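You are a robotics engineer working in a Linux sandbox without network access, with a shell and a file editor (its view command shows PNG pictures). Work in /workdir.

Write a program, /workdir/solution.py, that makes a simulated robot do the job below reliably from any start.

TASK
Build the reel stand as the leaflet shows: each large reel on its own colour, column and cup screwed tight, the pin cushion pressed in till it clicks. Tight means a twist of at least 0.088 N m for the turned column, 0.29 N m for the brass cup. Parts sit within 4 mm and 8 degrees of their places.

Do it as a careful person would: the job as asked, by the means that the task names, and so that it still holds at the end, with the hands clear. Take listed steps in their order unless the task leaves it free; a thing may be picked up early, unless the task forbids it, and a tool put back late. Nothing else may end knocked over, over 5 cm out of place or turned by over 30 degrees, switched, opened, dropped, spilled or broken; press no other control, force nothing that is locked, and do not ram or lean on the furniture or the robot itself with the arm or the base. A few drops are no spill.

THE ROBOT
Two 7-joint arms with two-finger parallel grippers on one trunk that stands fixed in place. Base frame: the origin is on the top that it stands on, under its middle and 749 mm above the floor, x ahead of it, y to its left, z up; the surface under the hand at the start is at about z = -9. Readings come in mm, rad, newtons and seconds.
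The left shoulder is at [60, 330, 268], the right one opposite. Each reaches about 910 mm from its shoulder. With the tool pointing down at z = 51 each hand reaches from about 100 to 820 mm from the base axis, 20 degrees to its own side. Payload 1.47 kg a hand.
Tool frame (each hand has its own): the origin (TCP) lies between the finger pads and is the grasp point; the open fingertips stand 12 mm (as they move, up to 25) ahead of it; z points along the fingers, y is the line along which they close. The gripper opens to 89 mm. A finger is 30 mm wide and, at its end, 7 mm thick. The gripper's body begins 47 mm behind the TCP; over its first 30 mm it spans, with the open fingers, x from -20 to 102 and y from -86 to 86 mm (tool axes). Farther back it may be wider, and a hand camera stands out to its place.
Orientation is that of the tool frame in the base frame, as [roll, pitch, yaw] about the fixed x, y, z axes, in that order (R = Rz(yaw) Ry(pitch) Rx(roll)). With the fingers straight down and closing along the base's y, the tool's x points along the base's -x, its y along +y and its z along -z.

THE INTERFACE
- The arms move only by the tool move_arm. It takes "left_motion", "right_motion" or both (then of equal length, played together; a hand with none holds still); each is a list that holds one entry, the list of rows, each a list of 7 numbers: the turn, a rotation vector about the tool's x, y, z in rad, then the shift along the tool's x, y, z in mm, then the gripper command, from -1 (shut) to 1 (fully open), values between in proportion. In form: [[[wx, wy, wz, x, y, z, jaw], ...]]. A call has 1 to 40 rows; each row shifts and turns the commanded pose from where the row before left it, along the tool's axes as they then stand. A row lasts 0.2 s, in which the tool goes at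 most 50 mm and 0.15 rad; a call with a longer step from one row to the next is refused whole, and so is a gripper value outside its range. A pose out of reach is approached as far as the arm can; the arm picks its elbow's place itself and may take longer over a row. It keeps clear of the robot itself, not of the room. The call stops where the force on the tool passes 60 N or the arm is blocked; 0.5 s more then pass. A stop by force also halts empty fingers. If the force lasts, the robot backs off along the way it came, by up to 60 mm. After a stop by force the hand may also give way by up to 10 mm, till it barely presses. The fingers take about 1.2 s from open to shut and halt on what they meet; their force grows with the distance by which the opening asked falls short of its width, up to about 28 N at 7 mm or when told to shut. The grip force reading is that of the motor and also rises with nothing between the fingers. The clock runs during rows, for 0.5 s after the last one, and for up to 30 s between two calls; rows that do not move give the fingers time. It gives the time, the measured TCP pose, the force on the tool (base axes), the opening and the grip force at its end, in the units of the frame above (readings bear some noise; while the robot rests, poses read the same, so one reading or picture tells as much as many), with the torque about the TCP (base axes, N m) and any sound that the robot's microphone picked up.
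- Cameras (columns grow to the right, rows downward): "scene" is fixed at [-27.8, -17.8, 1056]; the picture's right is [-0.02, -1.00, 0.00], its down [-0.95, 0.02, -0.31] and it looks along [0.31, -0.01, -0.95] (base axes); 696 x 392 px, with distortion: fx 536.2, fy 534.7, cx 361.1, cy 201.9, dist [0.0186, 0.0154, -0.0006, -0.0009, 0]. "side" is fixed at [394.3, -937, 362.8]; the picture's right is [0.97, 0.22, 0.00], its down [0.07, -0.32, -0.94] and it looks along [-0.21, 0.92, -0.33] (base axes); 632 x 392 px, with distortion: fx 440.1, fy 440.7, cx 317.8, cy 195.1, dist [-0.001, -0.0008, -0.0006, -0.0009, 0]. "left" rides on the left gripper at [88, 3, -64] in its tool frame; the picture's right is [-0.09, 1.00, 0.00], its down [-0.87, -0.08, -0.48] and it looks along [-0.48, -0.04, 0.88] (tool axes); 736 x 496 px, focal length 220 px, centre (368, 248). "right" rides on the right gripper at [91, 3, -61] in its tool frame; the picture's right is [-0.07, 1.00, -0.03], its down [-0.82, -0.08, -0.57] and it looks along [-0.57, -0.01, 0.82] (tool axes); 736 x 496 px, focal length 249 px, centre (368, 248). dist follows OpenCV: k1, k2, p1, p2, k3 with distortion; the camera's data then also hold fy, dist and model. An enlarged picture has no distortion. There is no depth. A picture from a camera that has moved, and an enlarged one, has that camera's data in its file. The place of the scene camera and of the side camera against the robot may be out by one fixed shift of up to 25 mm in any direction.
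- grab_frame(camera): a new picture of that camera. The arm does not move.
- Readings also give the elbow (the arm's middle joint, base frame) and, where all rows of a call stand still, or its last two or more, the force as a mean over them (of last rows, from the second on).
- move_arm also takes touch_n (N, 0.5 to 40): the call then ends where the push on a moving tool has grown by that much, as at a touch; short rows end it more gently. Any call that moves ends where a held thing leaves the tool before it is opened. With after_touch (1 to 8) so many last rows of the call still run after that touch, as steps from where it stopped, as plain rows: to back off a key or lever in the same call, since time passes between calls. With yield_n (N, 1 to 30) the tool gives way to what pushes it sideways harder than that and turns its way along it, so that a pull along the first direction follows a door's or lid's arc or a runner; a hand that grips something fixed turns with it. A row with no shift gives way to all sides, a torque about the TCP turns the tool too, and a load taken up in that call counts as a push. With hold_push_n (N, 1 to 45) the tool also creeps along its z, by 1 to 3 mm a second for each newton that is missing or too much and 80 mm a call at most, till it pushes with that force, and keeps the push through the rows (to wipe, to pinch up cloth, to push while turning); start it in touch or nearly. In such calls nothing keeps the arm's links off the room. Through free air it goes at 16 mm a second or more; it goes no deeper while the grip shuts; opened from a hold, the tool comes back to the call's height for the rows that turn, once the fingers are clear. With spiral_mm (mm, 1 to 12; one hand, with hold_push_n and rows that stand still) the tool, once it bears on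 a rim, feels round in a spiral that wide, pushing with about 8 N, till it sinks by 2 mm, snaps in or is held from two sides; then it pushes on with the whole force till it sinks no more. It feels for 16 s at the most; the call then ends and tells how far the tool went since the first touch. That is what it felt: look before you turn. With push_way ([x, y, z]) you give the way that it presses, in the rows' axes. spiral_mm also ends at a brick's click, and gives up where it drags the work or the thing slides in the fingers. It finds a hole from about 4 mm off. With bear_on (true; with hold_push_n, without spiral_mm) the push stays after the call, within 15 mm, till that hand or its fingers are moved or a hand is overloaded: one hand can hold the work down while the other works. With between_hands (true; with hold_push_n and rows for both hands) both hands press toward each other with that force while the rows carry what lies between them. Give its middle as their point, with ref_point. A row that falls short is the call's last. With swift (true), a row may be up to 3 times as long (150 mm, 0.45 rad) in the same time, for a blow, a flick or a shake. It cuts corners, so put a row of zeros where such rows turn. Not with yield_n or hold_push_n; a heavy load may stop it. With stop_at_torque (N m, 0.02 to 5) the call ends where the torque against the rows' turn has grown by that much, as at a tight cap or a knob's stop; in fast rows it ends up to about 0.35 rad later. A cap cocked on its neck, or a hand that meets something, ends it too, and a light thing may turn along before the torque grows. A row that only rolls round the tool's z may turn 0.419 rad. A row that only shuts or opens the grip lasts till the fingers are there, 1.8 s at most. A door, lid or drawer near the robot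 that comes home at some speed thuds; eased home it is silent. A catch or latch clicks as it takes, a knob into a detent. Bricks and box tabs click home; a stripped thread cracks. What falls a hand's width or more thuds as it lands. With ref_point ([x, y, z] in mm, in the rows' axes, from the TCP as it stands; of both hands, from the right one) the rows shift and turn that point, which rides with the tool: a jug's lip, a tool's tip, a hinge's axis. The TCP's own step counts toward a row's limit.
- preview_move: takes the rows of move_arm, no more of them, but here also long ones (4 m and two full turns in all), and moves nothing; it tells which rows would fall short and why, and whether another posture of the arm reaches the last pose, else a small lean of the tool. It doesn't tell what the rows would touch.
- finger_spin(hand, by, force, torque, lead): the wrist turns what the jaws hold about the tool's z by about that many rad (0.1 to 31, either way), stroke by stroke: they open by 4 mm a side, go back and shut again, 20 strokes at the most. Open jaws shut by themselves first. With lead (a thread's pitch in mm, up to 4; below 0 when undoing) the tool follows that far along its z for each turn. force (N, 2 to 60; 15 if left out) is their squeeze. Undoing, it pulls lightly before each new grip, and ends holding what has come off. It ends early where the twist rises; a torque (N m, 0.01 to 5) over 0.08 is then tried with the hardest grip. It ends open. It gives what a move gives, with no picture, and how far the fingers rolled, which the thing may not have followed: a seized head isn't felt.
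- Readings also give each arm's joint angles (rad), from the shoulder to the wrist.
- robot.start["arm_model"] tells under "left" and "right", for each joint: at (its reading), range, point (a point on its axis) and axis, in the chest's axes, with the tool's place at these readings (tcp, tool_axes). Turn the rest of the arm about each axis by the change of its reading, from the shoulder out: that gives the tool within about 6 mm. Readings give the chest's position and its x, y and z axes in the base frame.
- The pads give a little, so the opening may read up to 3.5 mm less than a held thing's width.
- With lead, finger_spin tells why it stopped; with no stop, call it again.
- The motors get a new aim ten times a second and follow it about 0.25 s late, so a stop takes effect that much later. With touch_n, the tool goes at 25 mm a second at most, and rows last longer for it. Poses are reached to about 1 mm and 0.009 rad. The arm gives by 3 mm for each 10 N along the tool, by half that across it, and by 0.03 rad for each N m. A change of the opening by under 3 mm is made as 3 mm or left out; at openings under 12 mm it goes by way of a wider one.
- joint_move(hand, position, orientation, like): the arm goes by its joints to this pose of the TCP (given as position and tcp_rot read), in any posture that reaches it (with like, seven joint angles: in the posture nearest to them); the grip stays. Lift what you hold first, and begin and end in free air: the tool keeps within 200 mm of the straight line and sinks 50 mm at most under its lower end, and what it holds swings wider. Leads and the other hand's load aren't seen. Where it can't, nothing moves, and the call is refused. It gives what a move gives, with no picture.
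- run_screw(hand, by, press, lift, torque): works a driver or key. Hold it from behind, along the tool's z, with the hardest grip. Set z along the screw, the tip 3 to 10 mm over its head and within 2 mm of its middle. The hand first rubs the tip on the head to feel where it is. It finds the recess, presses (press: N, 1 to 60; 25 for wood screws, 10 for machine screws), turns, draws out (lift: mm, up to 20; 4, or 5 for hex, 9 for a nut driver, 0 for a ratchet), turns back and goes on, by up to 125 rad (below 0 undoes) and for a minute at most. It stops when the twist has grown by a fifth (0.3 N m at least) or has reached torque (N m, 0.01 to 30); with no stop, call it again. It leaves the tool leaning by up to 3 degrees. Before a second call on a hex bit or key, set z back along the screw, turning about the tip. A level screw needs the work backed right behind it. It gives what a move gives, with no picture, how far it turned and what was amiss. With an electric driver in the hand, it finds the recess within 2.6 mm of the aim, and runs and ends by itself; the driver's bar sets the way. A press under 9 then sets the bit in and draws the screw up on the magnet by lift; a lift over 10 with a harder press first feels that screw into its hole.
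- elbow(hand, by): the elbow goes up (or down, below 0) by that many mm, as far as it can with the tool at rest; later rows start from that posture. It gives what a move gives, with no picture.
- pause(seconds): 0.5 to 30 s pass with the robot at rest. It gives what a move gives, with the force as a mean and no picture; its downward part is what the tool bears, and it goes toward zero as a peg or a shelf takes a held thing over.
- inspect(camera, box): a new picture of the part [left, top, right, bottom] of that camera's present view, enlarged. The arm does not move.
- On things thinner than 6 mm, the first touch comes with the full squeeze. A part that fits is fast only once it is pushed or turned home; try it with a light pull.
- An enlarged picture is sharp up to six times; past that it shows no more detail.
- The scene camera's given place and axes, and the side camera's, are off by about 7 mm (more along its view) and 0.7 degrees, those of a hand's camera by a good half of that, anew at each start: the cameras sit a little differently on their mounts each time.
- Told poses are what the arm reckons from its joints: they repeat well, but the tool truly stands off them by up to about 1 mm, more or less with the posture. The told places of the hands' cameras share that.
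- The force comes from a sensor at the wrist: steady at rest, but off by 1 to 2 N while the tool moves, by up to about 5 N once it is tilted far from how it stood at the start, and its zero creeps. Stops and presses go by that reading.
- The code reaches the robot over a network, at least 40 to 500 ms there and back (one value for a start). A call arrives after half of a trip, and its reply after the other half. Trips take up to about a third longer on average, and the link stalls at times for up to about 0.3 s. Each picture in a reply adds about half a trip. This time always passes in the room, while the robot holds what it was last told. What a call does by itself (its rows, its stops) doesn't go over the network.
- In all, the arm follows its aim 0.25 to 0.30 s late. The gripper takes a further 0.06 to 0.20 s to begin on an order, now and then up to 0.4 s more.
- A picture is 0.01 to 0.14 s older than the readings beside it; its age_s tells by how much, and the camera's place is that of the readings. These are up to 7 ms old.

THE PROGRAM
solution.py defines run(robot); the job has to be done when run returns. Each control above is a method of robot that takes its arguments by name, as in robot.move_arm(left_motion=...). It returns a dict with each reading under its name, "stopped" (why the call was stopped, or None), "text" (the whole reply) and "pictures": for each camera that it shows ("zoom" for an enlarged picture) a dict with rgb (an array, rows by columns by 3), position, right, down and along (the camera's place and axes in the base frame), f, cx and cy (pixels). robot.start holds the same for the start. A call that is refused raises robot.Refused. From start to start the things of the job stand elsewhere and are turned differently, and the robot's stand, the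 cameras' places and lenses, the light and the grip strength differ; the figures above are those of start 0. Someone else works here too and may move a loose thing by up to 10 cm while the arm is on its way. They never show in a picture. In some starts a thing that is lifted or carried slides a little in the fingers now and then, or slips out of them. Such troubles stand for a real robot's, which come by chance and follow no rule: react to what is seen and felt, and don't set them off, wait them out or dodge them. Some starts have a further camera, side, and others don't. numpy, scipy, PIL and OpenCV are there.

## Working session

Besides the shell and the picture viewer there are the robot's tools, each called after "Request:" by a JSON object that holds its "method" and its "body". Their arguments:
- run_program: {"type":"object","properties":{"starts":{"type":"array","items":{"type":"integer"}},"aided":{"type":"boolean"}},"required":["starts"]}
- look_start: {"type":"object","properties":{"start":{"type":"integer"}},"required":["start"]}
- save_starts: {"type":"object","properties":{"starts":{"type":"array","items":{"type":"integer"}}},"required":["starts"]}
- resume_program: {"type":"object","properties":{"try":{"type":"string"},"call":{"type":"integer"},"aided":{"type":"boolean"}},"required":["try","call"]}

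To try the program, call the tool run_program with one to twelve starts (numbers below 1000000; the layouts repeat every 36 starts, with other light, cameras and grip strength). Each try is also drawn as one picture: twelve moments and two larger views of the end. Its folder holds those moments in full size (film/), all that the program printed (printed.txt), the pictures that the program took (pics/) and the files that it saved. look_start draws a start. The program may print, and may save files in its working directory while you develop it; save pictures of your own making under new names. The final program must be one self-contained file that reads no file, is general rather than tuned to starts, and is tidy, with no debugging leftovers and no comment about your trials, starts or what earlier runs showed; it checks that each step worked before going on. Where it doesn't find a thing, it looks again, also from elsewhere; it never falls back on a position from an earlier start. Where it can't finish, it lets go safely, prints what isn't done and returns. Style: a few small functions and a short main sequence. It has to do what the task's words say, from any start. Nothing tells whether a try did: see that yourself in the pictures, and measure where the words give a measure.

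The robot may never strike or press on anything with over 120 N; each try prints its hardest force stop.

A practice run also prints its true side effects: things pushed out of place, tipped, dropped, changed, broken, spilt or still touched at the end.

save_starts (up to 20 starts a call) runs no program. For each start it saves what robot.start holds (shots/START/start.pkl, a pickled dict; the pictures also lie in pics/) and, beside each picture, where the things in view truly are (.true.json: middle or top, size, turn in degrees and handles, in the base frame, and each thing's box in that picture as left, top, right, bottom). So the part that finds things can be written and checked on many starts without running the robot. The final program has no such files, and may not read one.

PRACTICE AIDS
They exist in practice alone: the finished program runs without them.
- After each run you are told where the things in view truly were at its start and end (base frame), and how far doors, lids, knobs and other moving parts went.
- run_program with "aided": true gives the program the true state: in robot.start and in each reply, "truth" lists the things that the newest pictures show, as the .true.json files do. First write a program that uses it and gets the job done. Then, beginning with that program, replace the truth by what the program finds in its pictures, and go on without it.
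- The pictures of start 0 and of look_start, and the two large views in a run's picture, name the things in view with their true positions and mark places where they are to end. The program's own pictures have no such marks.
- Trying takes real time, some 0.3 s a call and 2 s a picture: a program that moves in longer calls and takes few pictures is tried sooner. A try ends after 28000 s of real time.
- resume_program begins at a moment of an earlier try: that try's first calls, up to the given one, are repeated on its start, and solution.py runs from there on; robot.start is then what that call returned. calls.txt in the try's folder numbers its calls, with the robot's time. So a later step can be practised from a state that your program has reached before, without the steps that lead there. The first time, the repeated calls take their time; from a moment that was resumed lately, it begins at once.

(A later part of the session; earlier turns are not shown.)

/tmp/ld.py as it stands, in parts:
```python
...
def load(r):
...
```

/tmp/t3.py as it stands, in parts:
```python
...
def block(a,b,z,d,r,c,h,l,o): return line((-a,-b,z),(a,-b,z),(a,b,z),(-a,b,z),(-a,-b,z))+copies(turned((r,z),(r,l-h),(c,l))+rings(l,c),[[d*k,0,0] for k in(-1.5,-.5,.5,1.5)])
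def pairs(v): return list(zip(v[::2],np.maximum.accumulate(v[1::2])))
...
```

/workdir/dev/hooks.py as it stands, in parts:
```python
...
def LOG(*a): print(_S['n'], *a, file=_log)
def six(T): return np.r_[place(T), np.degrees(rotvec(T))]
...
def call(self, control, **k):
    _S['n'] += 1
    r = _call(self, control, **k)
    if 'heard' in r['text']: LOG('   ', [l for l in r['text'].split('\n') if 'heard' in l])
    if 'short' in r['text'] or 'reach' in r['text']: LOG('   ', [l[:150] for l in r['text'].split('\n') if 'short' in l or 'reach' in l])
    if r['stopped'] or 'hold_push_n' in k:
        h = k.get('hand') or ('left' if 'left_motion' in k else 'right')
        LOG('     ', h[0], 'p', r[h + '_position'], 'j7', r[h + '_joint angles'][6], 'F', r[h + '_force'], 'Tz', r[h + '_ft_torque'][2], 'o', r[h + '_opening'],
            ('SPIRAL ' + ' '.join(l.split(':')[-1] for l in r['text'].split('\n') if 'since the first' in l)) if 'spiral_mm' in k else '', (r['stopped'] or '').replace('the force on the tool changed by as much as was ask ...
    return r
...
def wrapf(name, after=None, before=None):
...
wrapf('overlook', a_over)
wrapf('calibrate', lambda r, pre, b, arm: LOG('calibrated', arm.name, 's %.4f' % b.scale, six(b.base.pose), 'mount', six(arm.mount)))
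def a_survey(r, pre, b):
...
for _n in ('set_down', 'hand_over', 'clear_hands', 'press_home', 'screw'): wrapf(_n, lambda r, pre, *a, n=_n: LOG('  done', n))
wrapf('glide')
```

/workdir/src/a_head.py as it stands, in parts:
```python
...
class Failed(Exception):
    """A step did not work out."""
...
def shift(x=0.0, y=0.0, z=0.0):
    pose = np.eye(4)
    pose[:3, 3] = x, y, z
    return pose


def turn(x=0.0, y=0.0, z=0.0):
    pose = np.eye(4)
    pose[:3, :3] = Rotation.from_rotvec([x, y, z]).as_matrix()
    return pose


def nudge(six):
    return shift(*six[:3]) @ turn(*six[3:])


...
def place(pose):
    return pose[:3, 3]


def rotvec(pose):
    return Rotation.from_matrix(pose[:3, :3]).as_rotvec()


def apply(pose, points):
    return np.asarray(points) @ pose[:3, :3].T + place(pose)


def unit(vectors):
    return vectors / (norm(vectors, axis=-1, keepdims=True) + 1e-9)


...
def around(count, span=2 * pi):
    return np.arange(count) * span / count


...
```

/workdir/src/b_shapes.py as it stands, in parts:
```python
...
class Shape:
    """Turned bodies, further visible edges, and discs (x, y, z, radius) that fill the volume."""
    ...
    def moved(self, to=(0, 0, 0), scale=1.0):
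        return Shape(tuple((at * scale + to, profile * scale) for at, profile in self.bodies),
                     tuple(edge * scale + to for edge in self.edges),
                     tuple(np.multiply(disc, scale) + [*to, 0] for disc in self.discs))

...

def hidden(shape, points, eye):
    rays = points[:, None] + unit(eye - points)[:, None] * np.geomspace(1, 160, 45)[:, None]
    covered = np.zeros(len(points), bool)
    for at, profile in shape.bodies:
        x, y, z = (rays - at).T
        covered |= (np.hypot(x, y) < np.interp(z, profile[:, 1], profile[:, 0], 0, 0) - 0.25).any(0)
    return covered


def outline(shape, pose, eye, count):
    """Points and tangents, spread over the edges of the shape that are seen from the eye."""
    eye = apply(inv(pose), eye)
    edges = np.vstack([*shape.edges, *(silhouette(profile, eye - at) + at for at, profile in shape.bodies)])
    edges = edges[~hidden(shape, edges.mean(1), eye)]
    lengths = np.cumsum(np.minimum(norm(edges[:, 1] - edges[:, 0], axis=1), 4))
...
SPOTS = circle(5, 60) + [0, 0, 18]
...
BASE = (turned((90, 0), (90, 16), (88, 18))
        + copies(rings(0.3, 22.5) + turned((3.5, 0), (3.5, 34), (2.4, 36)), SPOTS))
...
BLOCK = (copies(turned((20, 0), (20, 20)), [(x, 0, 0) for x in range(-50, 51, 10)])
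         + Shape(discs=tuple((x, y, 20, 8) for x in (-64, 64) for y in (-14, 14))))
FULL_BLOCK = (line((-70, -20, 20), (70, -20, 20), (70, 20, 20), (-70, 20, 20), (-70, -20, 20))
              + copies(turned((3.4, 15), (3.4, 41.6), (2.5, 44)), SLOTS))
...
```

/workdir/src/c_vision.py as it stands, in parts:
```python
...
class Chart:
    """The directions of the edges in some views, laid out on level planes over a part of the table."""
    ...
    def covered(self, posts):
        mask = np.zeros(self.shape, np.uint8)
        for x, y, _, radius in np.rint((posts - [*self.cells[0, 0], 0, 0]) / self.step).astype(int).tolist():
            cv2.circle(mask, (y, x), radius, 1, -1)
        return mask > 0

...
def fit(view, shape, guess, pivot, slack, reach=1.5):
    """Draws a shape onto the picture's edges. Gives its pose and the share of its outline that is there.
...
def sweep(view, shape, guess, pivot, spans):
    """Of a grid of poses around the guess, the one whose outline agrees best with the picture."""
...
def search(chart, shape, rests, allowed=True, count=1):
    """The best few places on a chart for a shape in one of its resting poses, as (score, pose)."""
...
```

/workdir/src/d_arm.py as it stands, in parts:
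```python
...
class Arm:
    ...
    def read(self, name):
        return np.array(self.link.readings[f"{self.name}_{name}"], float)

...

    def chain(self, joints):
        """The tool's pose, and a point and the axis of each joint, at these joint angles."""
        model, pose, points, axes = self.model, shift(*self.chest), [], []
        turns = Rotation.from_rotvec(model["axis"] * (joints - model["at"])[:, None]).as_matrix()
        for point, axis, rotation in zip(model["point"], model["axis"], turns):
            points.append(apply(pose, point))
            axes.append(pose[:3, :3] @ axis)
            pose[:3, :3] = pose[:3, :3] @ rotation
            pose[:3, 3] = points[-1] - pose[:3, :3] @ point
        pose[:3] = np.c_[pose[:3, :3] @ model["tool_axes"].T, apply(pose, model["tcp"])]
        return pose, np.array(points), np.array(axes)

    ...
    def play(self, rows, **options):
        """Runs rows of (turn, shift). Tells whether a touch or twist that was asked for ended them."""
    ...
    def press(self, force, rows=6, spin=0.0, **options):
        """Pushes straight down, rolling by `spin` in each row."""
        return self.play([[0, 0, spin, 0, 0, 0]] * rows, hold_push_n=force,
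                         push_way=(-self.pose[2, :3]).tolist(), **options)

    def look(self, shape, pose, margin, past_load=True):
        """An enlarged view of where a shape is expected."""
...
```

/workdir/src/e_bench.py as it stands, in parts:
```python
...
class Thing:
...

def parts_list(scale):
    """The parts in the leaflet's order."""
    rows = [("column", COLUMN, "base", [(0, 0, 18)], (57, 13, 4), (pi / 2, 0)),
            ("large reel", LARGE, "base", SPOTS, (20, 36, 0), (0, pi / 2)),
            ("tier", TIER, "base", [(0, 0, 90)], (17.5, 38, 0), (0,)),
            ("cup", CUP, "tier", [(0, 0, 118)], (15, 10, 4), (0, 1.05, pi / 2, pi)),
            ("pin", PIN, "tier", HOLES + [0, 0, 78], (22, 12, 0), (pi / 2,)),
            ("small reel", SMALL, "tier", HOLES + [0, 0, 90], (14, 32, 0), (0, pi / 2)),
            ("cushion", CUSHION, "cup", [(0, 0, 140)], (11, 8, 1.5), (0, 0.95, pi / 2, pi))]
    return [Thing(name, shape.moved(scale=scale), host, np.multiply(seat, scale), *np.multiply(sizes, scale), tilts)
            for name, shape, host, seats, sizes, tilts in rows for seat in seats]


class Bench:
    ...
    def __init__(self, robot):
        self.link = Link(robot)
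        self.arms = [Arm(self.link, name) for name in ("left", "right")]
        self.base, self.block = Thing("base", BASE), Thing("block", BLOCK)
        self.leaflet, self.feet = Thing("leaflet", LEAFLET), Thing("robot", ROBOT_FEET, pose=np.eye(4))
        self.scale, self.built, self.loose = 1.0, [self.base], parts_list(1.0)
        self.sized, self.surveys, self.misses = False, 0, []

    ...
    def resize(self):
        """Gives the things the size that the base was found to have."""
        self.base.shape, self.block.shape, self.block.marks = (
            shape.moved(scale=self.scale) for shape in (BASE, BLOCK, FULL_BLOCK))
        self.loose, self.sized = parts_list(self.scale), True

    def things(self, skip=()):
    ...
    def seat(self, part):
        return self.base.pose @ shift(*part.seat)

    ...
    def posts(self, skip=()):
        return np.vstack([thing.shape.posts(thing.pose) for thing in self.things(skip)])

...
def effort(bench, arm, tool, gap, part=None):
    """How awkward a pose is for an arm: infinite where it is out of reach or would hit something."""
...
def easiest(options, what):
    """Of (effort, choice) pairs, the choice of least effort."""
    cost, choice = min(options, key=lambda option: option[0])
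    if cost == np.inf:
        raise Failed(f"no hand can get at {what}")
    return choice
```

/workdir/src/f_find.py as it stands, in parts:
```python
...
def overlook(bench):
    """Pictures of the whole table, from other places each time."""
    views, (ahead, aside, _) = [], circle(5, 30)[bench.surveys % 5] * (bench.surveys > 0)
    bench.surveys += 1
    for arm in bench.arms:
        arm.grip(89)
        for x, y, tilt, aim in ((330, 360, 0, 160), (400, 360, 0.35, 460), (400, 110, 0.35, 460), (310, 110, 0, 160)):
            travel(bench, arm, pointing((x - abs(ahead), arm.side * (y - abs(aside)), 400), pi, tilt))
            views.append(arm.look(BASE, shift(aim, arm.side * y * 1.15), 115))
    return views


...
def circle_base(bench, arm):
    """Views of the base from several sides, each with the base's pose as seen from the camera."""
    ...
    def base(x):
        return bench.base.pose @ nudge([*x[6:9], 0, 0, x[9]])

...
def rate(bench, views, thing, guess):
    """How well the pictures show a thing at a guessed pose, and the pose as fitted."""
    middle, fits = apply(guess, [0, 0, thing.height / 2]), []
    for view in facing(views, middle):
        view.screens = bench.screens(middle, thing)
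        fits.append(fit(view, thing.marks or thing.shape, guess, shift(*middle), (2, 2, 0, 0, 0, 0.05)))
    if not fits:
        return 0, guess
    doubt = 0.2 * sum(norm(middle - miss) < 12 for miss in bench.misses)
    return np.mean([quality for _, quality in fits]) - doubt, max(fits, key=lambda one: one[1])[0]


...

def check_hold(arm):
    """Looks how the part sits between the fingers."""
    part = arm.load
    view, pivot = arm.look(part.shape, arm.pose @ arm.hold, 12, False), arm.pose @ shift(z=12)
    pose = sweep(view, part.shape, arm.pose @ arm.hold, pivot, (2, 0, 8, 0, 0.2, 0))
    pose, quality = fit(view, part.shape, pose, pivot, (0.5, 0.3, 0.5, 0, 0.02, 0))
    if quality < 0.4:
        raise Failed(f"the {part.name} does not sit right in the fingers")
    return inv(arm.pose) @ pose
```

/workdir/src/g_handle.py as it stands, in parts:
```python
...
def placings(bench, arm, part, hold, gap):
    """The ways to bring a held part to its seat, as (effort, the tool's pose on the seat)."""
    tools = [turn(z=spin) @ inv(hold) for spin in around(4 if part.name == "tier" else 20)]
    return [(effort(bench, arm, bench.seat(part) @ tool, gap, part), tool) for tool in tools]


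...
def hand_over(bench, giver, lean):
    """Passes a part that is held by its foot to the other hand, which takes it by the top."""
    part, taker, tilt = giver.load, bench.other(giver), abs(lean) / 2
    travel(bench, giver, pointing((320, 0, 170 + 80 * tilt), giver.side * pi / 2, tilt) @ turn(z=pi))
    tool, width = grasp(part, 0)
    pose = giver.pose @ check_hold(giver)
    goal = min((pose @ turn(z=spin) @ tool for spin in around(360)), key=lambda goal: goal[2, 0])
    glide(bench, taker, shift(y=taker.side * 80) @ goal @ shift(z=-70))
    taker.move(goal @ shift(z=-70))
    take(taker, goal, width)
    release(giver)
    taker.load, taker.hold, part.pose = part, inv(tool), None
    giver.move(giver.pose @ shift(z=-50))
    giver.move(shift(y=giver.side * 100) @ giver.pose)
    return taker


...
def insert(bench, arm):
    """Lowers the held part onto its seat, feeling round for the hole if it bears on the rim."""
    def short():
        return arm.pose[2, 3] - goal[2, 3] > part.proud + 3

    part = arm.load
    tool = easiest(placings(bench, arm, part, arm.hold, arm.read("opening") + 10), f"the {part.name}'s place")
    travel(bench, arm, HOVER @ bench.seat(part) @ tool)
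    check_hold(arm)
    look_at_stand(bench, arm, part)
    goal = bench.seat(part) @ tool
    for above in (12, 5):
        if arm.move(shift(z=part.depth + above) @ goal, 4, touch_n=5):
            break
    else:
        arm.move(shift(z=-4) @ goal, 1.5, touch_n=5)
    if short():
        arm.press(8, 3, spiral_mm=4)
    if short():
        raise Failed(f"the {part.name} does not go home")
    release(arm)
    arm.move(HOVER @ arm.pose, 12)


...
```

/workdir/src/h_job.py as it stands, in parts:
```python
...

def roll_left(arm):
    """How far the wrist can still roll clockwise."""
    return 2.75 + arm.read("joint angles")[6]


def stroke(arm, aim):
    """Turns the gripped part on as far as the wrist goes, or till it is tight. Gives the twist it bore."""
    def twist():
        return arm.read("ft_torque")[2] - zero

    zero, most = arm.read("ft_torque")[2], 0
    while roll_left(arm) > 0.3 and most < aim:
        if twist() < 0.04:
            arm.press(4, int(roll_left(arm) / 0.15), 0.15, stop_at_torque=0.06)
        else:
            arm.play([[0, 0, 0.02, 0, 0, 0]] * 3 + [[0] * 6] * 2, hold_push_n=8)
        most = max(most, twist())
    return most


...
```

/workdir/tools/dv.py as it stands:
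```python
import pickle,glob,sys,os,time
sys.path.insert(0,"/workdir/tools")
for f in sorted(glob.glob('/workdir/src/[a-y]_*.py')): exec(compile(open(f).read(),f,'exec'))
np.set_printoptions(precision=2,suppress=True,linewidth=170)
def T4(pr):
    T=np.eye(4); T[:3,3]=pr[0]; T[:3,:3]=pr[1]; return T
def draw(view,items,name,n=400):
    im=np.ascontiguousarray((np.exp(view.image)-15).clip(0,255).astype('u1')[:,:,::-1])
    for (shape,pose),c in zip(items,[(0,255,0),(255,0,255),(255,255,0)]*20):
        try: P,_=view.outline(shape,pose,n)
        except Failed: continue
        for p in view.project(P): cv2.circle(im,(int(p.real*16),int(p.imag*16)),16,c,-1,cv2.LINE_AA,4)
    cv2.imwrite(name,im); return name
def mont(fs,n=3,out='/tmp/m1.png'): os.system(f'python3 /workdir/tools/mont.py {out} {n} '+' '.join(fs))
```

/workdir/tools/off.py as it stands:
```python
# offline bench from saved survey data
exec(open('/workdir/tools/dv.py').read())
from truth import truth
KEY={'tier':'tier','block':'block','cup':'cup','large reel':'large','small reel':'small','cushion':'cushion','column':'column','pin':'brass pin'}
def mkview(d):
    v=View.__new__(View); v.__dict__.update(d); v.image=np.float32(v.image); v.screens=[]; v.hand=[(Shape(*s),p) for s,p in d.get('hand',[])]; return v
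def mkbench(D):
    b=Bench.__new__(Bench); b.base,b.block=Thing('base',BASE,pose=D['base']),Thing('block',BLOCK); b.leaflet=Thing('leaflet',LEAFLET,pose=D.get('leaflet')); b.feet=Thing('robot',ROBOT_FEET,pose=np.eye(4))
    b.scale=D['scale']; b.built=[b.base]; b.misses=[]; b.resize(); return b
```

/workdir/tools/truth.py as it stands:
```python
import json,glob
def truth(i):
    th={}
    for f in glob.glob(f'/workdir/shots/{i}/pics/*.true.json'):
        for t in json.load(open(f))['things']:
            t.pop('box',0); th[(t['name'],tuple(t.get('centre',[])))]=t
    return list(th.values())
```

```bash
cd /workdir && cat > /tmp/u3.py <<'E'
exec(open('/workdir/tools/off.py').read())
D=pickle.load(open('runs/017_start0/sv1.pkl','rb')); V=[mkview(d) for d in D['views']]; b=mkbench(D)
for t,p in zip([b.block]+b.loose,D['found']):
    if t.name in('tier','block','cup','column'): t.pose=p
ch=Chart(V,(-60,-680),(680,680),1.5); c=b.loose[-1]
for s,p in search(ch,c.shape,[shift(z=b.table)],~ch.covered(b.posts()),25): print('%.2f'%s,place(p)[:2],'%.2f'%rate(b,V,c,p)[0],end='; ')
mont([draw(V[i],[],f'/tmp/s{i}.png') for i in(0,3)],2)
E
python3 /tmp/u3.py
```

```text
0.48 [118.5 230.5] 0.67; 0.33 [484.5 334. ] 0.65; 0.30 [451.5 -27.5] 0.63; 0.28 [ 400.5 -573.5] 0.47; 0.28 [463.5 565. ] 0.34; 0.27 [ 355.5 -623. ] 0.45; 0.26 [ 52.5 602.5] 0.38; 0.26 [454.5  13. ] 0.41; 0.26 [507. 235.] 0.67; 0.25 [270. 370.] 0.54; 0.24 [ 538.5 -587. ] 0.37; 0.24 [ 96. 598.] 0.28; 0.23 [228. 586.] 0.12; 0.23 [ 172.5 -293. ] 0.48; 0.23 [ 534.  -639.5] 0.33; 0.23 [ 357. -569.] 0.27; 0.23 [600.  551.5] 0.23; 0.23 [ 492. -635.] 0.31; 0.22 [ -12.  -588.5] 0.33; 0.22 [ 564.  -588.5] 0.23; 0.22 [ 396. -626.] 0.33; 0.22 [ 195.  -288.5] 0.42; 0.22 [ 496.5 -582.5] 0.32; 0.22 [504.  560.5] 0.31; 0.22 [ 223.5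 -557. ] 0.28; 
```

View /tmp/m1.png

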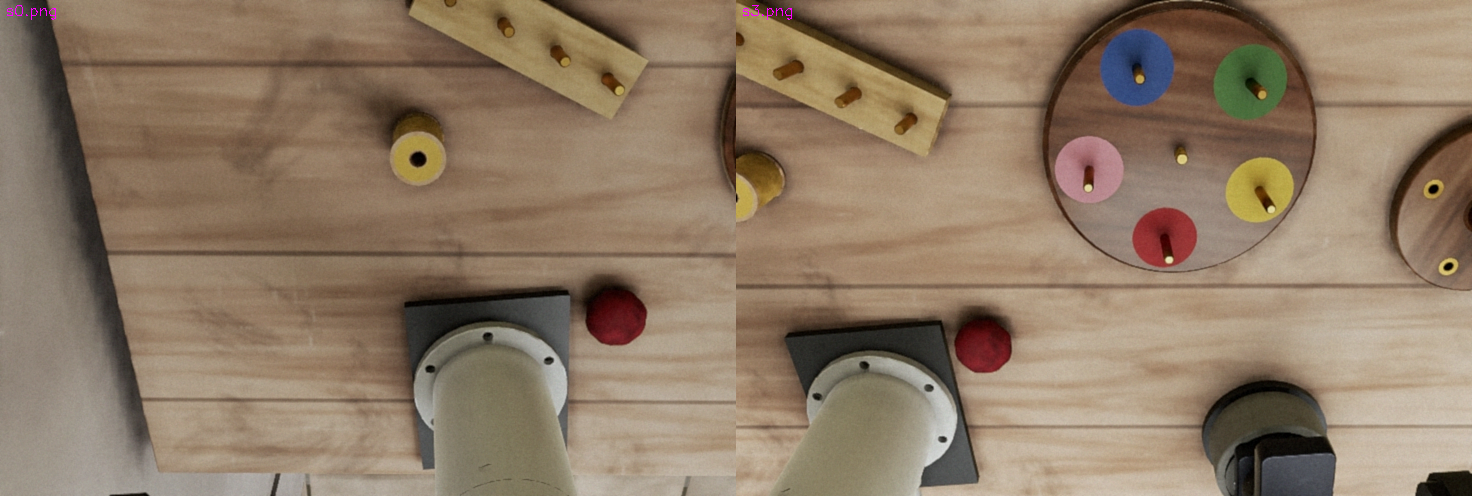

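```bash
cd /workdir && python3 - <<'E'
p='src/f_find.py'; s=open(p).read()
s=s.replace('''    if not fits:
        return 0, guess
''','''    fits = sorted((one for one in fits if one[1] > 0), key=lambda one: one[1]) or [(guess, 0)]
''').replace("return np.mean([quality for _, quality in fits]) - doubt, max(fits, key=lambda one: one[1])[0]","return np.mean([quality for _, quality in fits[-2:]]) - doubt, fits[-1][0]")
open(p,'w').write(s)
p='src/e_bench.py'; s=open(p).read()
s=s.replace('''        self.base.shape, self.block.shape, self.block.marks = (
            shape.moved(scale=self.scale) for shape in (BASE, BLOCK, FULL_BLOCK))
        self.loose, self.sized = parts_list(self.scale), True
''','''        for thing in (self.base, self.block, *self.loose):
            thing.shape, thing.seat = thing.shape.moved(scale=self.scale), np.multiply(thing.seat, self.scale)
            thing.waist, thing.depth = thing.waist * self.scale, thing.depth * self.scale
        self.block.marks, self.sized = FULL_BLOCK.moved(scale=self.scale), True
''').replace("def parts_list(scale):","def parts_list():").replace("parts_list(1.0)","parts_list()").replace('''    return [Thing(name, shape.moved(scale=scale), host, np.multiply(seat, scale), *np.multiply(sizes, scale), tilts)
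''','''    return [Thing(name, shape, host, seat, *sizes, tilts)
''')
open(p,'w').write(s)
E
tools/mk dev/hooks.py;  python3 /tmp/u3.py | cut -c1-200
```

```text
1252 /workdir/solution.pyTraceback (most recent call last):
  File "/tmp/u3.py", line 2, in <module>
    D=pickle.load(open('runs/017_start0/sv1.pkl','rb')); V=[mkview(d) for d in D['views']]; b=mkbench(D)
                                                                                              ~~~~~~~^^^
  File "<string>", line 9, in mkbench
  File "/workdir/src/e_bench.py", line 61, in resize
    for thing in (self.base, self.block, *self.loose):
                                          ^^^^^^^^^^
AttributeError: 'Bench' object has no attribute 'loose'
```

Request:
{"method": "run_program", "body": {"starts": [0], "aided": true}}

```text
start 0: the program ran to its end; ended at 1425 s after 946 calls; force stops 0; side effects: none; picture: runs/018_start0/film.png
truly, at the start (base frame, mm): reel stand base middle [267.0, 66.0, 20.0], turned -102.0 degrees; large red reel middle [193.0, -293.0, 15.0], turned 153.0 degrees; large yellow reel middle [274.0, 371.0, 15.0], turned -127.0 degrees; large green reel middle [458.0, -32.0, 15.0], turned 118.0 degrees; large blue reel middle [489.0, 334.0, 15.0], turned -112.0 degrees; large pink reel middle [503.0, 236.0, 15.0], turned 177.0 degrees; upper tier middle [201.0, -156.0, 6.0], turned -28.0 degrees; brass pin middle [367.0, 344.0, 20.0], turned -17.0 degrees; small white reel middle [387.0, -348.0, 7.0], turned 5.0 degrees; brass pin middle [348.0, 311.0, 20.0], turned -24.0 degrees; small white reel middle [452.0, 103.0, 7.0], turned 27.0 degrees; brass pin middle [328.0, 278.0, 20.0], turned -147.0 degrees; small white reel middle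 [261.0, -395.0, 7.0], turned -173.0 degrees; brass pin middle [308.0, 245.0, 20.0], turned -73.0 degrees; small white reel middle [455.0, 18.0, 7.0], turned -172.0 degrees; turned column middle [404.0, -227.0, 7.0], turned -83.0 degrees
truly, at the end (base frame, mm): reel stand base middle [267.0, 67.0, 20.0], turned -102.0 degrees; large red reel middle [204.0, 81.0, 34.0], turned 147.0 degrees; large yellow reel middle [235.0, 12.0, 34.0], turned 127.0 degrees; large green reel middle [310.0, 19.0, 34.0], turned 102.0 degrees; large blue reel middle [325.0, 94.0, 34.0], turned -127.0 degrees; large pink reel middle [260.0, 131.0, 34.0], turned 90.0 degrees; upper tier middle [267.0, 67.0, 102.0], turned -12.0 degrees; brass pin middle [367.0, 344.0, 20.0], turned -17.0 degrees; small white reel middle [387.0, -348.0, 7.0], turned 5.0 degrees; brass pin middle [348.0, 311.0, 20.0], turned -24.0 degrees; small white reel middle [452.0, 103.0, 7.0], turned 27.0 degrees; brass pin middle [328.0, 278.0, 20.0], turned -147.0 degrees; small white reel middle [261.0, -395.0, 7.0], turned -173.0 degrees; brass pin middle [308.0, 245.0, 20.0], turned -73.0 degrees; small white reel middle [455.0, 18.0, 7.0], turned -172.0 degrees; turned column middle [267.0, 67.0, 69.0], turned 124.0 degrees
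tier: the base is not where it was seen
cup: the cup does not get tight
cup: the cup does not get tight
cup: the cup does not get tight
cup: the cup does not get tight
cup: the cup does not get tight
cup: no hand can get at the cup
cup: the cup does not get tight
Stopped, as the cup could not be fitted. Not done: cup, pin, pin, pin, pin, small reel, small reel, small reel, small reel, cushion.
```

```bash
cd /workdir && sed -i 's/b.misses=\[\]; b.resize()/b.misses=[]; b.loose=parts_list(); b.resize()/' tools/off.py; grep -v "survey base" runs/018_start0/log.txt | sed 's/stopped in row \([0-9]*\) ([a-z]* hand):/@\1/' | cut -c1-170 | head -150
```

```text
4 PART column t 2.8 cpu 0
11   done clear_hands
63 calibrated left s 1.0649 [266.9  66.3  -9.1   0.    0.  167.6] mount [-1.3 -0.5 -2.4  0.1 -0.2 -0. ]
92 calibrated right s 1.0636 [266.4  66.6  -8.    0.    0.  167.7] mount [-2.1  3.   0.2 -0.2 -0.4 -0.2]
92   grasp column right lean -1.57 at [ 404.1 -227.4    7.9]
95    locate column r q 0.97 at [ 397.3 -168.8    7.9] moved [0.  0.5] 0.2
99    took 26.5 of 26.2 off [ 0.1 -0.1  0.3]
104    hold column q 0.91 foot [-1.   0.1  1.6] tilt [0.  1.6 0. ] used [0. 0. 0.] TRUE turned colum d [-0.6  0.2 -0.5] tilt 45 x [ 0.  -0.7 -0.7]
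111    took 31.7 of 31.9 off [ 0.   0.4 -0.3]
114   done hand_over
120    hold column q 0.96 foot [-1.1 -0.2  2. ] tilt [-0.   1.4 -0. ] used [0. 0. 0.] TRUE turned colum d [-1.8  2.5 -2.1] tilt 2 x [ 0.7 -0.7 -0. ]
121    locate base l q 0.92 at [267.4  66.   -8. ] moved [ 0.4 -1. ] -0.2
124       l p [268.4, 64.0, 101.4] j7 0.051 F [0.7, -3.6, 0.1] Tz 0.02 o 31.7  @12 touch; the commande
126    inserted [ 1.3 -2.1  5.2]
130    locate base l q 0.90 at [267.4  66.6  -8. ] moved [-0.   0.6] 0.3
136    took 31.7 of 31.9 off [-0.7 -0.6 -0.4]
137       l p [268.0, 66.4, 99.7] j7 -2.445 F [1.8, 3.7, 5.1] Tz 0.0 o 31.7  
138       l p [267.9, 66.1, 99.6] j7 -2.738 F [-0.7, 1.2, 5.0] Tz 0.01 o 31.7  
138    stroke twist 0
144    took 31.7 of 31.9 off [-0.1 -0.9 -0.5]
145       l p [268.0, 66.3, 98.8] j7 -2.513 F [-0.9, 0.0, 3.0] Tz 0.01 o 31.7  
145    stroke twist 0
151    took 31.7 of 31.9 off [-0.2 -0.9  0.4]
152       l p [267.6, 66.5, 97.3] j7 -2.515 F [-2.2, 0.1, 0.5] Tz 0.01 o 31.7  
152    stroke twist 0.01
158    took 31.7 of 31.9 off [-0.6 -0.5  0.4]
159       l p [266.3, 67.6, 96.1] j7 -0.113 F [-0.3, -0.1, 0.5] Tz -0.04 o 31.7  @20 the torque grew by 
160       l p [266.3, 67.6, 96.1] j7 -0.15 F [-0.1, 0.0, 0.7] Tz -0.05 o 31.7  @2 the torque grew by t
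161       l p [266.4, 67.6, 96.1] j7 -0.173 F [0.1, -0.5, 0.6] Tz -0.06 o 31.7  @2 the torque grew by t
162       l p [266.7, 67.2, 96.0] j7 -0.211 F [0.6, -1.8, 0.2] Tz -0.04 o 31.7  @2 the torque grew by t
163       l p [266.6, 67.1, 95.9] j7 -0.241 F [0.9, -1.5, 0.1] Tz -0.04 o 31.7  @2 the torque grew by t
164       l p [266.8, 66.7, 95.9] j7 -0.272 F [0.9, -1.3, 0.3] Tz -0.05 o 31.7  @2 the torque grew by t
165       l p [266.9, 66.4, 95.8] j7 -0.312 F [1.5, -1.5, 0.0] Tz -0.05 o 31.7  @2 the torque grew by t
166       l p [267.0, 66.1, 95.8] j7 -0.351 F [1.6, -1.9, 0.0] Tz -0.06 o 31.7  @2 the torque grew by t
167       l p [267.2, 65.6, 95.6] j7 -0.386 F [1.0, -1.7, 0.7] Tz -0.05 o 31.7  @2 the torque grew by t
168       l p [267.3, 65.2, 95.6] j7 -0.415 F [0.7, -1.8, 0.3] Tz -0.05 o 31.7  @2 the torque grew by t
169       l p [267.4, 65.1, 95.6] j7 -0.445 F [0.6, -1.7, 0.2] Tz -0.05 o 31.7  @2 the torque grew by t
170       l p [267.4, 64.7, 95.6] j7 -0.483 F [0.8, -2.0, 0.0] Tz -0.05 o 31.2  @2 the torque grew by t
171       l p [267.2, 64.1, 95.5] j7 -0.518 F [0.9, -1.7, 0.0] Tz -0.04 o 31.7  @2 the torque grew by t
172       l p [267.2, 63.8, 95.5] j7 -0.55 F [0.9, -0.8, 0.6] Tz 0.06 o 31.7  @2 the torque grew by t
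173       l p [267.0, 63.7, 95.4] j7 -0.607 F [-0.9, 1.6, 5.9] Tz 0.08 o 31.7  
174       l p [266.9, 63.6, 95.4] j7 -0.663 F [-2.4, 2.2, 8.5] Tz 0.17 o 31.7  
175       l p [267.1, 63.4, 95.2] j7 -0.717 F [-3.7, -0.1, 9.6] Tz 0.45 o 31.7  
175    stroke twist 0.44
177   done screw
178    locate base l q 0.88 at [266.8  66.7  -8. ] moved [-0.6  0.1] -0.0
180    seated column q 0.96 [ 0.  -0.1 -0.5 -0. ] TRUE turned colum d [ 0.2  0.3 -0.6] tilt 0
180 PART large reel t 274.3 cpu 54
180   grasp large reel left lean 0.00 at [ 193.4 -292.9   15.3]
184    locate large reel l q 0.99 at [ 194.3 -292.9   -8. ] moved [ 0.9 -0.1] -6.3
188    took 35.6 of 36.2 off [-0.6  0.6  0.3]
194    hold large reel q 0.97 foot [-1.8 -0.4  1.5] tilt [-0.   0.1  0. ] used [0. 0. 0.] TRUE large red re d [-1.3  0.8 -1.1] tilt 0 x [ 0.7 -0.7 -0. ]
195    locate base l q 0.89 at [267.   66.9  -8. ] moved [0.2 0.2] 0.0
198       l p [204.4, 80.8, 56.5] j7 0.291 F [0.1, 0.1, 0.4] Tz 0.01 o 35.6  @31 touch; the commande
200    inserted [ 0.1 -0.  -0. ]
201    locate base l q 0.89 at [267.  67.  -8.] moved [-0.   0.1] -0.0
203    seated large reel q 0.97 [ 1.  -1.1 -1.2  0.2] TRUE large red re d [-0.6  0.6 -0.5] tilt 0
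203 PART large reel t 310.8 cpu 58
203   grasp large reel left lean -0.15 at [274.2 371.3  15.3]
208    locate large reel l q 0.96 at [274.4 371.2  -8. ] moved [ 0.2 -0.2] 2.6
212    took 35.9 of 36.2 off [ 0.6 -0.1 -0.5]
220    hold large reel q 0.94 foot [-0.6 -0.2  1.3] tilt [ 0.  -0.4 -0. ] used [0. 0. 0.] TRUE large yellow d [ 0.5  1.1 -0.9] tilt 0 x [-0.2 -1.  -0.1]
221    locate base l q 0.87 at [266.5  66.   -8. ] moved [-0.5 -1. ] 0.1
224       l p [234.7, 11.5, 57.7] j7 -0.553 F [-0.1, -0.1, 0.5] Tz 0.02 o 35.9  @31 touch; the commande
226    inserted [-0.1  0.1 -0. ]
227    locate base l q 0.89 at [266.8  66.1  -8. ] moved [0.3 0. ] -0.1
229    seated large reel q 0.99 [-0.1 -0.9 -0.6  1.3] TRUE large yellow d [ 0.2  1.2 -0.5] tilt 0
229 PART large reel t 349.8 cpu 62
229   grasp large reel left lean 0.00 at [458.  -31.1  15.3]
232    locate large reel l q 0.96 at [458.3 -32.6  -8. ] moved [ 0.3 -1.5] 3.6
236    took 35.9 of 36.2 off [ 0.7  0.1 -0.1]
242    hold large reel q 0.98 foot [-0.5 -0.2  1.5] tilt [-0.   0.4 -0. ] used [0. 0. 0.] TRUE large green  d [ 0.1  0.7 -1.2] tilt 0 x [ 0. -1.  0.]
243    locate base l q 0.88 at [267.5  66.3  -8. ] moved [0.7 0.3] -0.2
246       l p [309.7, 17.6, 57.1] j7 -0.606 F [-0.1, 0.3, 0.3] Tz 0.0 o 35.9  @32 touch; the commande
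248    inserted [-0.2 -0.3  0.2]
249    locate base l q 0.82 at [267.4  66.4  -8. ] moved [-0.2  0.1] 0.1
251    seated large reel q 1.00 [ 0.2 -0.2 -0.7  1.1] TRUE large green  d [ 0.1  0.2 -0.5] tilt 0
251 PART large reel t 383.7 cpu 65
251   grasp large reel left lean 0.00 at [489.2 333.9  15.3]
254    locate large reel l q 0.97 at [489.7 333.8  -8. ] moved [ 0.5 -0.2] 2.9
258    took 35.6 of 36.2 off [ 0.2 -0.  -0.5]
263    hold large reel q 0.98 foot [-0.9 -0.1  1.4] tilt [-0.   0.3  0. ] used [0. 0. 0.] TRUE large blue r d [-1.   0.2 -0.2] tilt 0 x [ 1.  -0.2 -0. ]
264    locate base l q 0.90 at [267.7  67.5  -8. ] moved [0.3 1.1] -0.1
267       l p [326.4, 93.3, 57.2] j7 0.51 F [0.2, -0.1, 0.7] Tz 0.01 o 35.6  @31 touch; the commande
269    inserted [ 0.1  0.4 -0.1]
270    locate base l q 0.85 at [267.7  67.2  -8. ] moved [-0.  -0.3] 0.1
272    seated large reel q 1.00 [ 0.8 -0.7 -1.1  0.8] TRUE large blue r d [-1.1  1.1 -0.5] tilt 0
272 PART large reel t 415.9 cpu 69
272   grasp large reel left lean 0.00 at [503.3 237.   15.3]
275    locate large reel l q 0.98 at [503.9 237.1  -8. ] moved [0.6 0.1] 2.4
279    took 34.3 of 36.2 off [ 0.4 -0.2 -0.3]
284    hold large reel q 0.94 foot [-1.  -0.2  1.4] tilt [-0.  -0.1  0. ] used [0. 0. 0.] TRUE large pink r d [-0.7  0.5 -0.3] tilt 0 x [ 0.6 -0.8  0. ]
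285    locate base l q 0.88 at [267.1  67.   -8. ] moved [-0.5 -0.2] 0.1
288       l p [260.4, 129.8, 57.2] j7 -0.162 F [-0.1, -0.3, 0.4] Tz 0.0 o 34.3  @32 touch; the commande
290    inserted [-0.4 -0.3  0.1]
291    locate base l q 0.84 at [267.2  67.   -8. ] moved [ 0.1 -0. ] 0.0
293    seated large reel q 0.96 [ 0.9 -0.5 -1.2 -0.4] TRUE large pink r d [-0.6  0.6 -0.5] tilt 0
293 PART tier t 449.1 cpu 73
293   grasp tier left lean 0.00 at [ 200.7 -155.8    6.8]
298    locate tier l q 0.97 at [ 201.3 -156.2   -8. ] moved [ 0.6 -0.5] -0.7
302    took 28.9 of 29.8 off [ 0.1  0.3 -0.6]
308    hold tier q 0.99 foot [-1.   0.2  1.6] tilt [ 0. -0. -0.] used [0. 0. 0.] TRUE upper tier d [-1.4  0.4 -0.5] tilt 0 x [ 0.5 -0.8 -0. ]
309 FAILED in locate the base is not where it was seen q 0.54
309 FAILED in insert the base is not where it was seen q 0.54
314       l p [333.6, -165.3, 35.5] j7 0.293 F [0.0, -0.4, -0.2] Tz 0.0 o 28.9  @38 touch; the commande
316   done set_down
319   done clear_hands
347   grasp tier left lean 0.00 at [ 333.3 -164.1    6.6]
353    locate tier l q 0.99 at [ 333.6 -164.9   -8.2] moved [ 0.2 -0.8] -0.4
357    took 28.9 of 29.8 off [ 0.  -0.4 -0.2]
362    hold tier q 0.99 foot [-1.2 -0.2  1.2] tilt [ 0.  -0.4 -0. ] used [0. 0. 0.] TRUE upper tier d [-0.7  1.  -0.6] tilt 0 x [ 0.5 -0.8  0. ]
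363    locate base l q 0.64 at [267.2  66.9  -8. ] moved [ 0.2 -0.1] 0.1
366       l p [267.6, 66.9, 131.3] j7 -0.094 F [-0.3, 0.4, 0.3] Tz 0.01 o 28.9  @34 touch; the commande
368    inserted [0.4 0.3 0.3]
369    locate base l q 0.82 at [267.1  66.7  -8. ] moved [-0.1 -0.1] 0.0
371    seated tier q 0.96 [ 0.1 -1.1 -0.8  0. ] TRUE upper tier d [-0.1  1.3 -0.6] tilt 0
371 PART cup t 580.7 cpu 106
371   grasp cup right lean 0.00 at [ 403.1 -460.9    7.9]
377    locate cup r q 0.99 at [ 403.1 -460.9   -8. ] moved [-0. -0.] -2.3
381    took 46.0 of 46.8 off [-0.4 -0.3  0. ]
389    hold cup q 0.97 foot [-0.2  0.4  0.4] tilt [-0. -0. -0.] used [0. 0. 0.] TRUE upper tier d [   0.7    0.9 -101.7] tilt 0 x [0.5 0.9 0. ]
390    locate tier r q 0.99 at [266.7  67.6  87.7] moved [-0.4  0.9] 0.3
393       r p [266.6, 67.7, 168.8] j7 0.044 F [-0.2, 0.1, -1.5] Tz -0.04 o 46.0  @7 touch; the commande
394       r p [266.1, 66.9, 162.3] j7 0.047 F [-0.3, -0.6, 0.2] Tz -0.07 o 46.0 SPIRAL  [-0.6, -1.2, -6.1] @3 it sank and bears a
396    inserted [-0.5 -0.5  4.4]
400    locate tier r q 0.95 at [266.9  67.9  87.7] moved [0.2 0.3] -0.0
406    took 46.8 of 46.8 off [-0.3 -0.1  0. ]
406    stroke twist 0
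408     ['right hand out of reach, approached as far as the arm can: row 4 (row 4: joint 7 at its end (1 is at the shoulder); short by 0.0 mm and 0.175 rad)']
412    took 46.0 of 46.8 off [ 0.4  0.5 -0.2]
412    stroke twist 0
414     ['right hand out of reach, approached as far as the arm can: row 1 (row 1: joint 7 at its end (1 is at the shoulder); short by 0.0 mm and 0.349 rad)']
418    took 46.0 of 46.8 off [ 0.6 -0.1  1. ]
418    stroke twist 0
420     ['right hand out of reach, approached as far as the arm can: row 1 (row 1: joint 7 at its end (1 is at the shoulder); short by 1.0 mm and 0.367 rad)']
424    took 46.0 of 46.8 off [-0.1 -0.   0. ]
424    stroke twist 0
426     ['right hand out of reach, approached as far as the arm can: row 1 (row 1: joint 7 at its end (1 is at the shoulder); short by 0.0 mm and 0.367 rad)']
430    took 46.0 of 46.8 off [-0.3  0.1  0. ]
430    stroke twist 0
432     ['right hand out of reach, approached as far as the arm can: row 1 (row 1: joint 7 at its end (1 is at the shoulder); short by 0.0 mm and 0.367 rad)']
436    took 46.0 of 46.8 off [-0.1 -0.1  0. ]
436    stroke twist 0
438     ['right hand out of reach, approached as far as the arm can: row 1 (row 1: joint 7 at its end (1 is at the shoulder); short by 0.0 mm and 0.367 rad)']
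442    took 46.0 of 46.8 off [-0.   0.   0.1]
442    stroke twist 0
444     ['right hand out of reach, approached as far as the arm can: row 1 (row 1: joint 7 at its end (1 is at the shoulder); short by 0.0 mm and 0.367 rad)']
448    took 46.0 of 46.8 off [-0.   0.1 -0.8]
448    stroke twist 0
449 FAILED in screw the cup does not get tight q 0.95
```

```bash
cd /workdir && cat > tools/sv.py <<'E'
exec(open('/workdir/tools/off.py').read())
fs=[]
for f in sys.argv[2:]:
    D=pickle.load(open(f,'rb')); v=mkview(D['view']); v.screens=[(Shape(*s),p) for s,p in D['view']['screens']]
    n=draw(v,[(Shape(*D['shape']),D['pose'])],'/tmp/'+f.split('start')[-1].replace('/','_')[:-4]+'_%.2f.png'%D['q'],250); fs.append(n)
mont(fs,int(sys.argv[1]))
E
python3 tools/sv.py 3 runs/018_start0/v0309* runs/018_start0/v0363* runs/018_start0/v0104* runs/018_start0/v0120* runs/018_start0/v0285* runs/018_start0/v0390*; python3 -c "
import pickle
m=pickle.load(open('shots/0/start.pkl','rb'))['arm_model']['right']; print(m['axis'],m['range'])"
```

```text
[[0.0, 0.0, 1.0], [-0.9416, 0.3368, 0.0], [-0.2702, -0.7552, 0.5972], [-0.6208, 0.6108, 0.4915], [0.747, 0.6511, 0.1345], [-0.657, 0.7539, -0.0004], [0.0013, 0.0006, -1.0]] [[-3.05433, 3.05433], [-2.02458, 2.05949], [-3.05433, 3.05433], [-0.05236, 3.15905], [-3.05433, 3.05433], [-1.65806, 3.10669], [-3.05433, 3.05433]]
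```

View /tmp/m1.png

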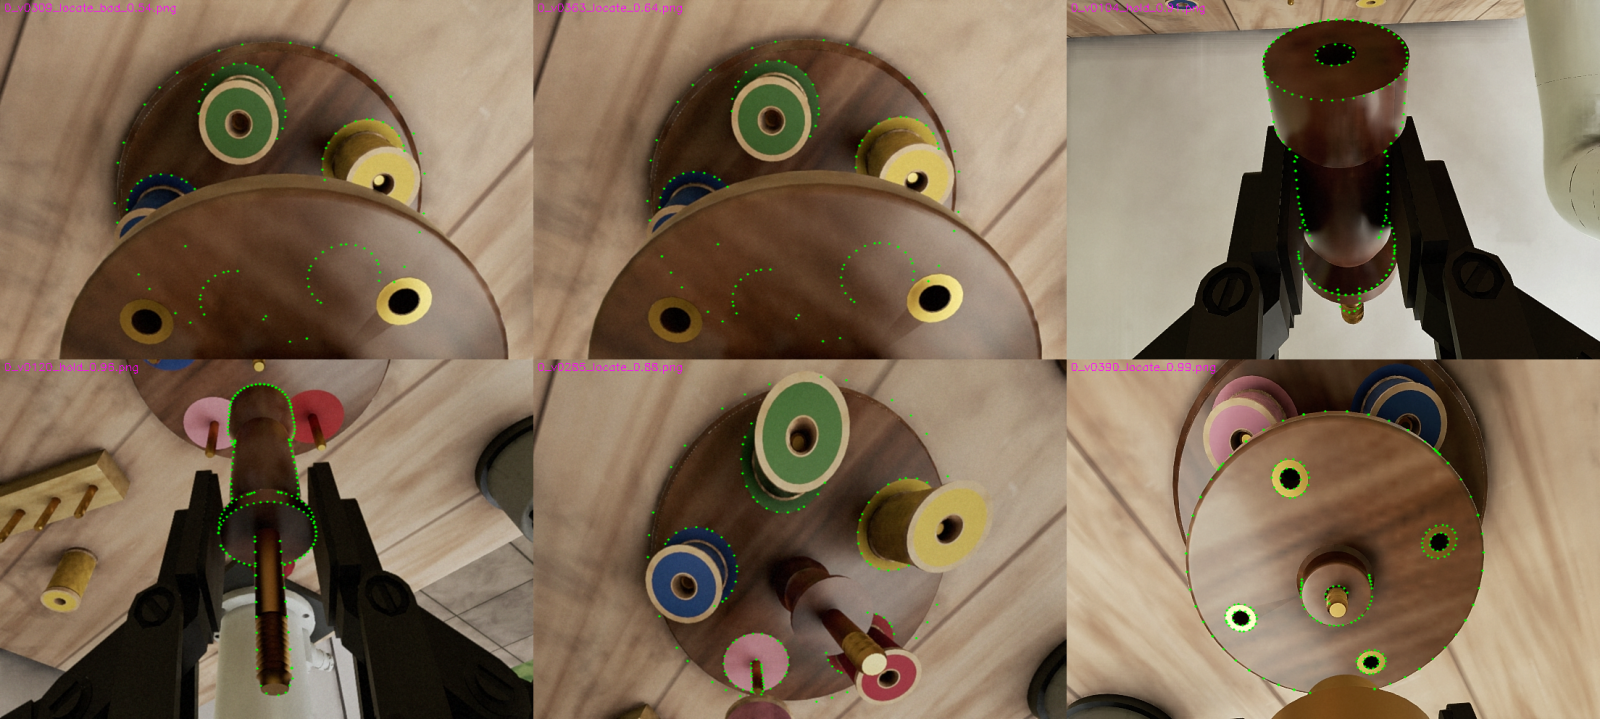

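```bash
cd /workdir && cat > tools/ed.py <<'E'
def sub(p,*pairs):
    p='/workdir/'+p; s=open(p).read()
    for a,b in zip(pairs[::2],pairs[1::2]):
        assert s.count(a)>=1,(p,a); s=s.replace(a,b)
    open(p,'w').write(s)
def fn(p,name,new):
    """replace a top-level def (or a method, if name starts with spaces)"""
    import re
    p='/workdir/'+p; s=open(p).read(); ind=name[:len(name)-len(name.lstrip())]
    a=s.index('\n'+ind+'def '+name.strip()+'(')+1
    m=re.compile(r'\n\n+(?= {0,%d}\S)'%len(ind)).search(s,a); b=m.start()+1 if m else len(s)
    if not new and m: b=m.end()
    open(p,'w').write(s[:a]+new.lstrip('\n')+s[b:])
E
cat > /tmp/p.py <<'E'
exec(open('/workdir/tools/ed.py').read())
fn('src/b_shapes.py','hidden','''
def hidden(shape, points, eye):
    """Tests each line of sight where it crosses a body's sections, and where it comes nearest to its axis."""
    rays, covered = unit(eye - points), np.zeros(len(points), bool)
    for at, profile in shape.bodies:
        starts, (radii, heights) = points - at, profile.T
        lengths = (heights - starts[:, 2:]) / (rays[:, 2:] + 1e-9)
        crossings = starts[:, None, :2] + lengths[..., None] * rays[:, None, :2]
        covered |= ((lengths > 0.7) & (norm(crossings, axis=2) < radii - 0.25)).any(1)
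        nearest = -(starts * rays)[:, :2].sum(1) / (1 + 1e-9 - rays[:, 2] ** 2)
        x, y, z = (starts + np.maximum(nearest, 1)[:, None] * rays).T
        covered |= np.hypot(x, y) < np.interp(z, heights, radii, 0, 0) - 0.25
    return covered
''')
fn('src/f_find.py','calibrate','''
def calibrate(bench):
    """Finds how the cameras sit on the hands, along with the base's place and size."""
    def misses(x):
        spots, mounts = apply(base(x), SPOTS * x[4]), x[5:].reshape(2, 6)
        rays = [unit(apply(inv(view.told @ nudge(mount)), spots)) - unit(apply(seen, SPOTS * bench.scale))
                for mount, own in zip(mounts, sightings) for view, seen in own]
        return np.r_[400 * np.ravel(rays), np.ravel(mounts / np.repeat([4, 0.007], 3))]

    def base(x):
        return bench.base.pose @ shift(*x[:3]) @ turn(z=x[3])

    sightings = [circle_base(bench, arm) for arm in bench.arms]
    best = least_squares(misses, np.r_[np.zeros(4), bench.scale, np.zeros(12)])
    if min(map(len, sightings)) < 3 or abs(best.fun[:-12]).max() > 3:
        raise Failed("the views of the base do not agree")
    bench.base.pose, bench.scale = base(best.x), best.x[4]
    for arm, mount in zip(bench.arms, best.x[5:].reshape(2, 6)):
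        arm.mount[:] = nudge(mount)
''')
sub('src/f_find.py','''        for arm in bench.arms:
            calibrate(bench, arm)
''','''        calibrate(bench)
''')
fn('src/f_find.py','check_hold','''
def check_hold(arm):
    """Looks how the part sits between the fingers, and allows for it if it has slid."""
    part, expected = arm.load, arm.pose @ arm.hold
    view, pivot = arm.look(part.shape, expected, 12, False), arm.pose @ shift(z=12)
    pose = sweep(view, part.shape, expected, pivot, (4, 0, 8, 0, 0.25, 0))
    pose, quality = fit(view, part.shape, pose, pivot, (1, 0.3, 1, 0, 0.03, 0))
    if quality < 0.6:
        raise Failed(f"the {part.name} does not sit right in the fingers")
    if norm(place(pose) - place(expected)) > 2.5 or norm(rotvec(inv(expected) @ pose)) > 0.025:
        arm.hold = inv(arm.pose) @ pose
''')
sub('src/g_handle.py','''    pose = giver.pose @ check_hold(giver)
    goal = min((pose @ turn''','''    check_hold(giver)
    goal = min((giver.pose @ giver.hold @ turn''',
'''as (effort, the tool's pose on the seat)."""
    tools = [turn(z=spin) @ inv(hold) for spin in around(4 if part.name == "tier" else 20)]
    return [(effort(bench, arm, bench.seat(part) @ tool, gap, part), tool) for tool in tools]''',
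'''as (effort, the part's turn on the seat)."""
    spins = [turn(z=spin) for spin in around(4 if part.name == "tier" else 20)]
    return [(effort(bench, arm, bench.seat(part) @ spin @ inv(hold), gap, part), spin) for spin in spins]''',
"tool = easiest(placings","spin = easiest(placings","HOVER @ bench.seat(part) @ tool)","HOVER @ bench.seat(part) @ spin @ inv(arm.hold))","goal = bench.seat(part) @ tool","goal = bench.seat(part) @ spin @ inv(arm.hold)")
sub('src/d_arm.py','''    def chain(''','''    def roll_left(self):
        """How far the wrist can still roll on about the tool's z."""
        return 2.8 - self.read("joint angles")[6] * self.model["axis"][6] @ self.model["tool_axes"][2]

    def chain(''')
fn('src/h_job.py','roll_left','')
fn('src/h_job.py','stroke','''
def stroke(arm, aim):
    """Turns the gripped part on till the wrist or the thread is at its end. Gives the most twist that it bore."""
    zero, twists = arm.read("ft_torque")[2], [0]
    while arm.roll_left() > 0.3 and max(twists) < 0.04:
        if arm.press(4, int(arm.roll_left() / 0.15), 0.15, stop_at_torque=0.06):
            for count in range(14):
                arm.play([[0, 0, 0.02, 0, 0, 0]] * 3 + [[0] * 6] * 2, hold_push_n=8)
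                twists.append(arm.read("ft_torque")[2] - zero)
                if max(twists) > aim or arm.roll_left() < 0 or count and max(twists) < 0.04:
                    break
    return max(twists)
''')
sub('src/h_job.py','roll_left(arm)','arm.roll_left()')
sub('dev/hooks.py',"lambda r, pre, b, arm: LOG('calibrated', arm.name, 's %.4f' % b.scale, six(b.base.pose), 'mount', six(arm.mount))","lambda r, pre, b: LOG('calibrated', 's %.1f' % (180 * b.scale), six(b.base.pose), 'mount', *[six(arm.mount) for arm in b.arms], 'res %.2f' % abs(_S['ls'].fun[:-12]).max(), 'views', (len(_S['ls'].fun) - 12) / 15)",
"wrapf('glide')","wrapf('glide'); wrapf('least_squares', lambda r, *a: _S.update(ls=r))",
""".replace('the force on the tool changed by as much as was asked', 'touch')[:50]""",""".replace('the force on the tool changed by as much as was asked', 'touch').split('):')[-1].split(';')[0][:40]""")
E
python3 /tmp/p.py; tools/mk dev/hooks.py; grep -n -B3 -A3 "no hand can" runs/018_start0/log.txt | cut -c1-250 | head -20
```

```text
1256 /workdir/solution.py
265-816     ['right hand out of reach, approached as far as the arm can: row 6 (row 6: joint 1, 7 at its end (1 is at the shoulder); short by 12.0 mm and 0.017 rad)']
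266-821   done clear_hands
267-849 survey base [267.   67.  168.3] block [338 294   3]; cup [227 114  25]; pin [308 246  21]; pin [328 278  21]; pin [348 312  21]; pin [368 344  21]; small [452 103   8]; small [456  18   8]; small [ 388 -347    8]; small [ 262 -393    8]; cush
268:849 FAILED in choose_grasp no hand can get at the cup q 0.60
269-853   done clear_hands
270-881 survey base [267.   67.  168.3] block [339 295   3]; cup [265  69 133]; pin [308 245  21]; pin [328 278  21]; pin [348 312  21]; pin [368 345  21]; small [453 103   8]; small [456  19   8]; small [ 388 -347    8]; small [ 262 -393    8]; cush
271-885    locate tier r q 0.95 at [266.6  67.8  87.7] moved [-0.4  0.8] -0.1
```

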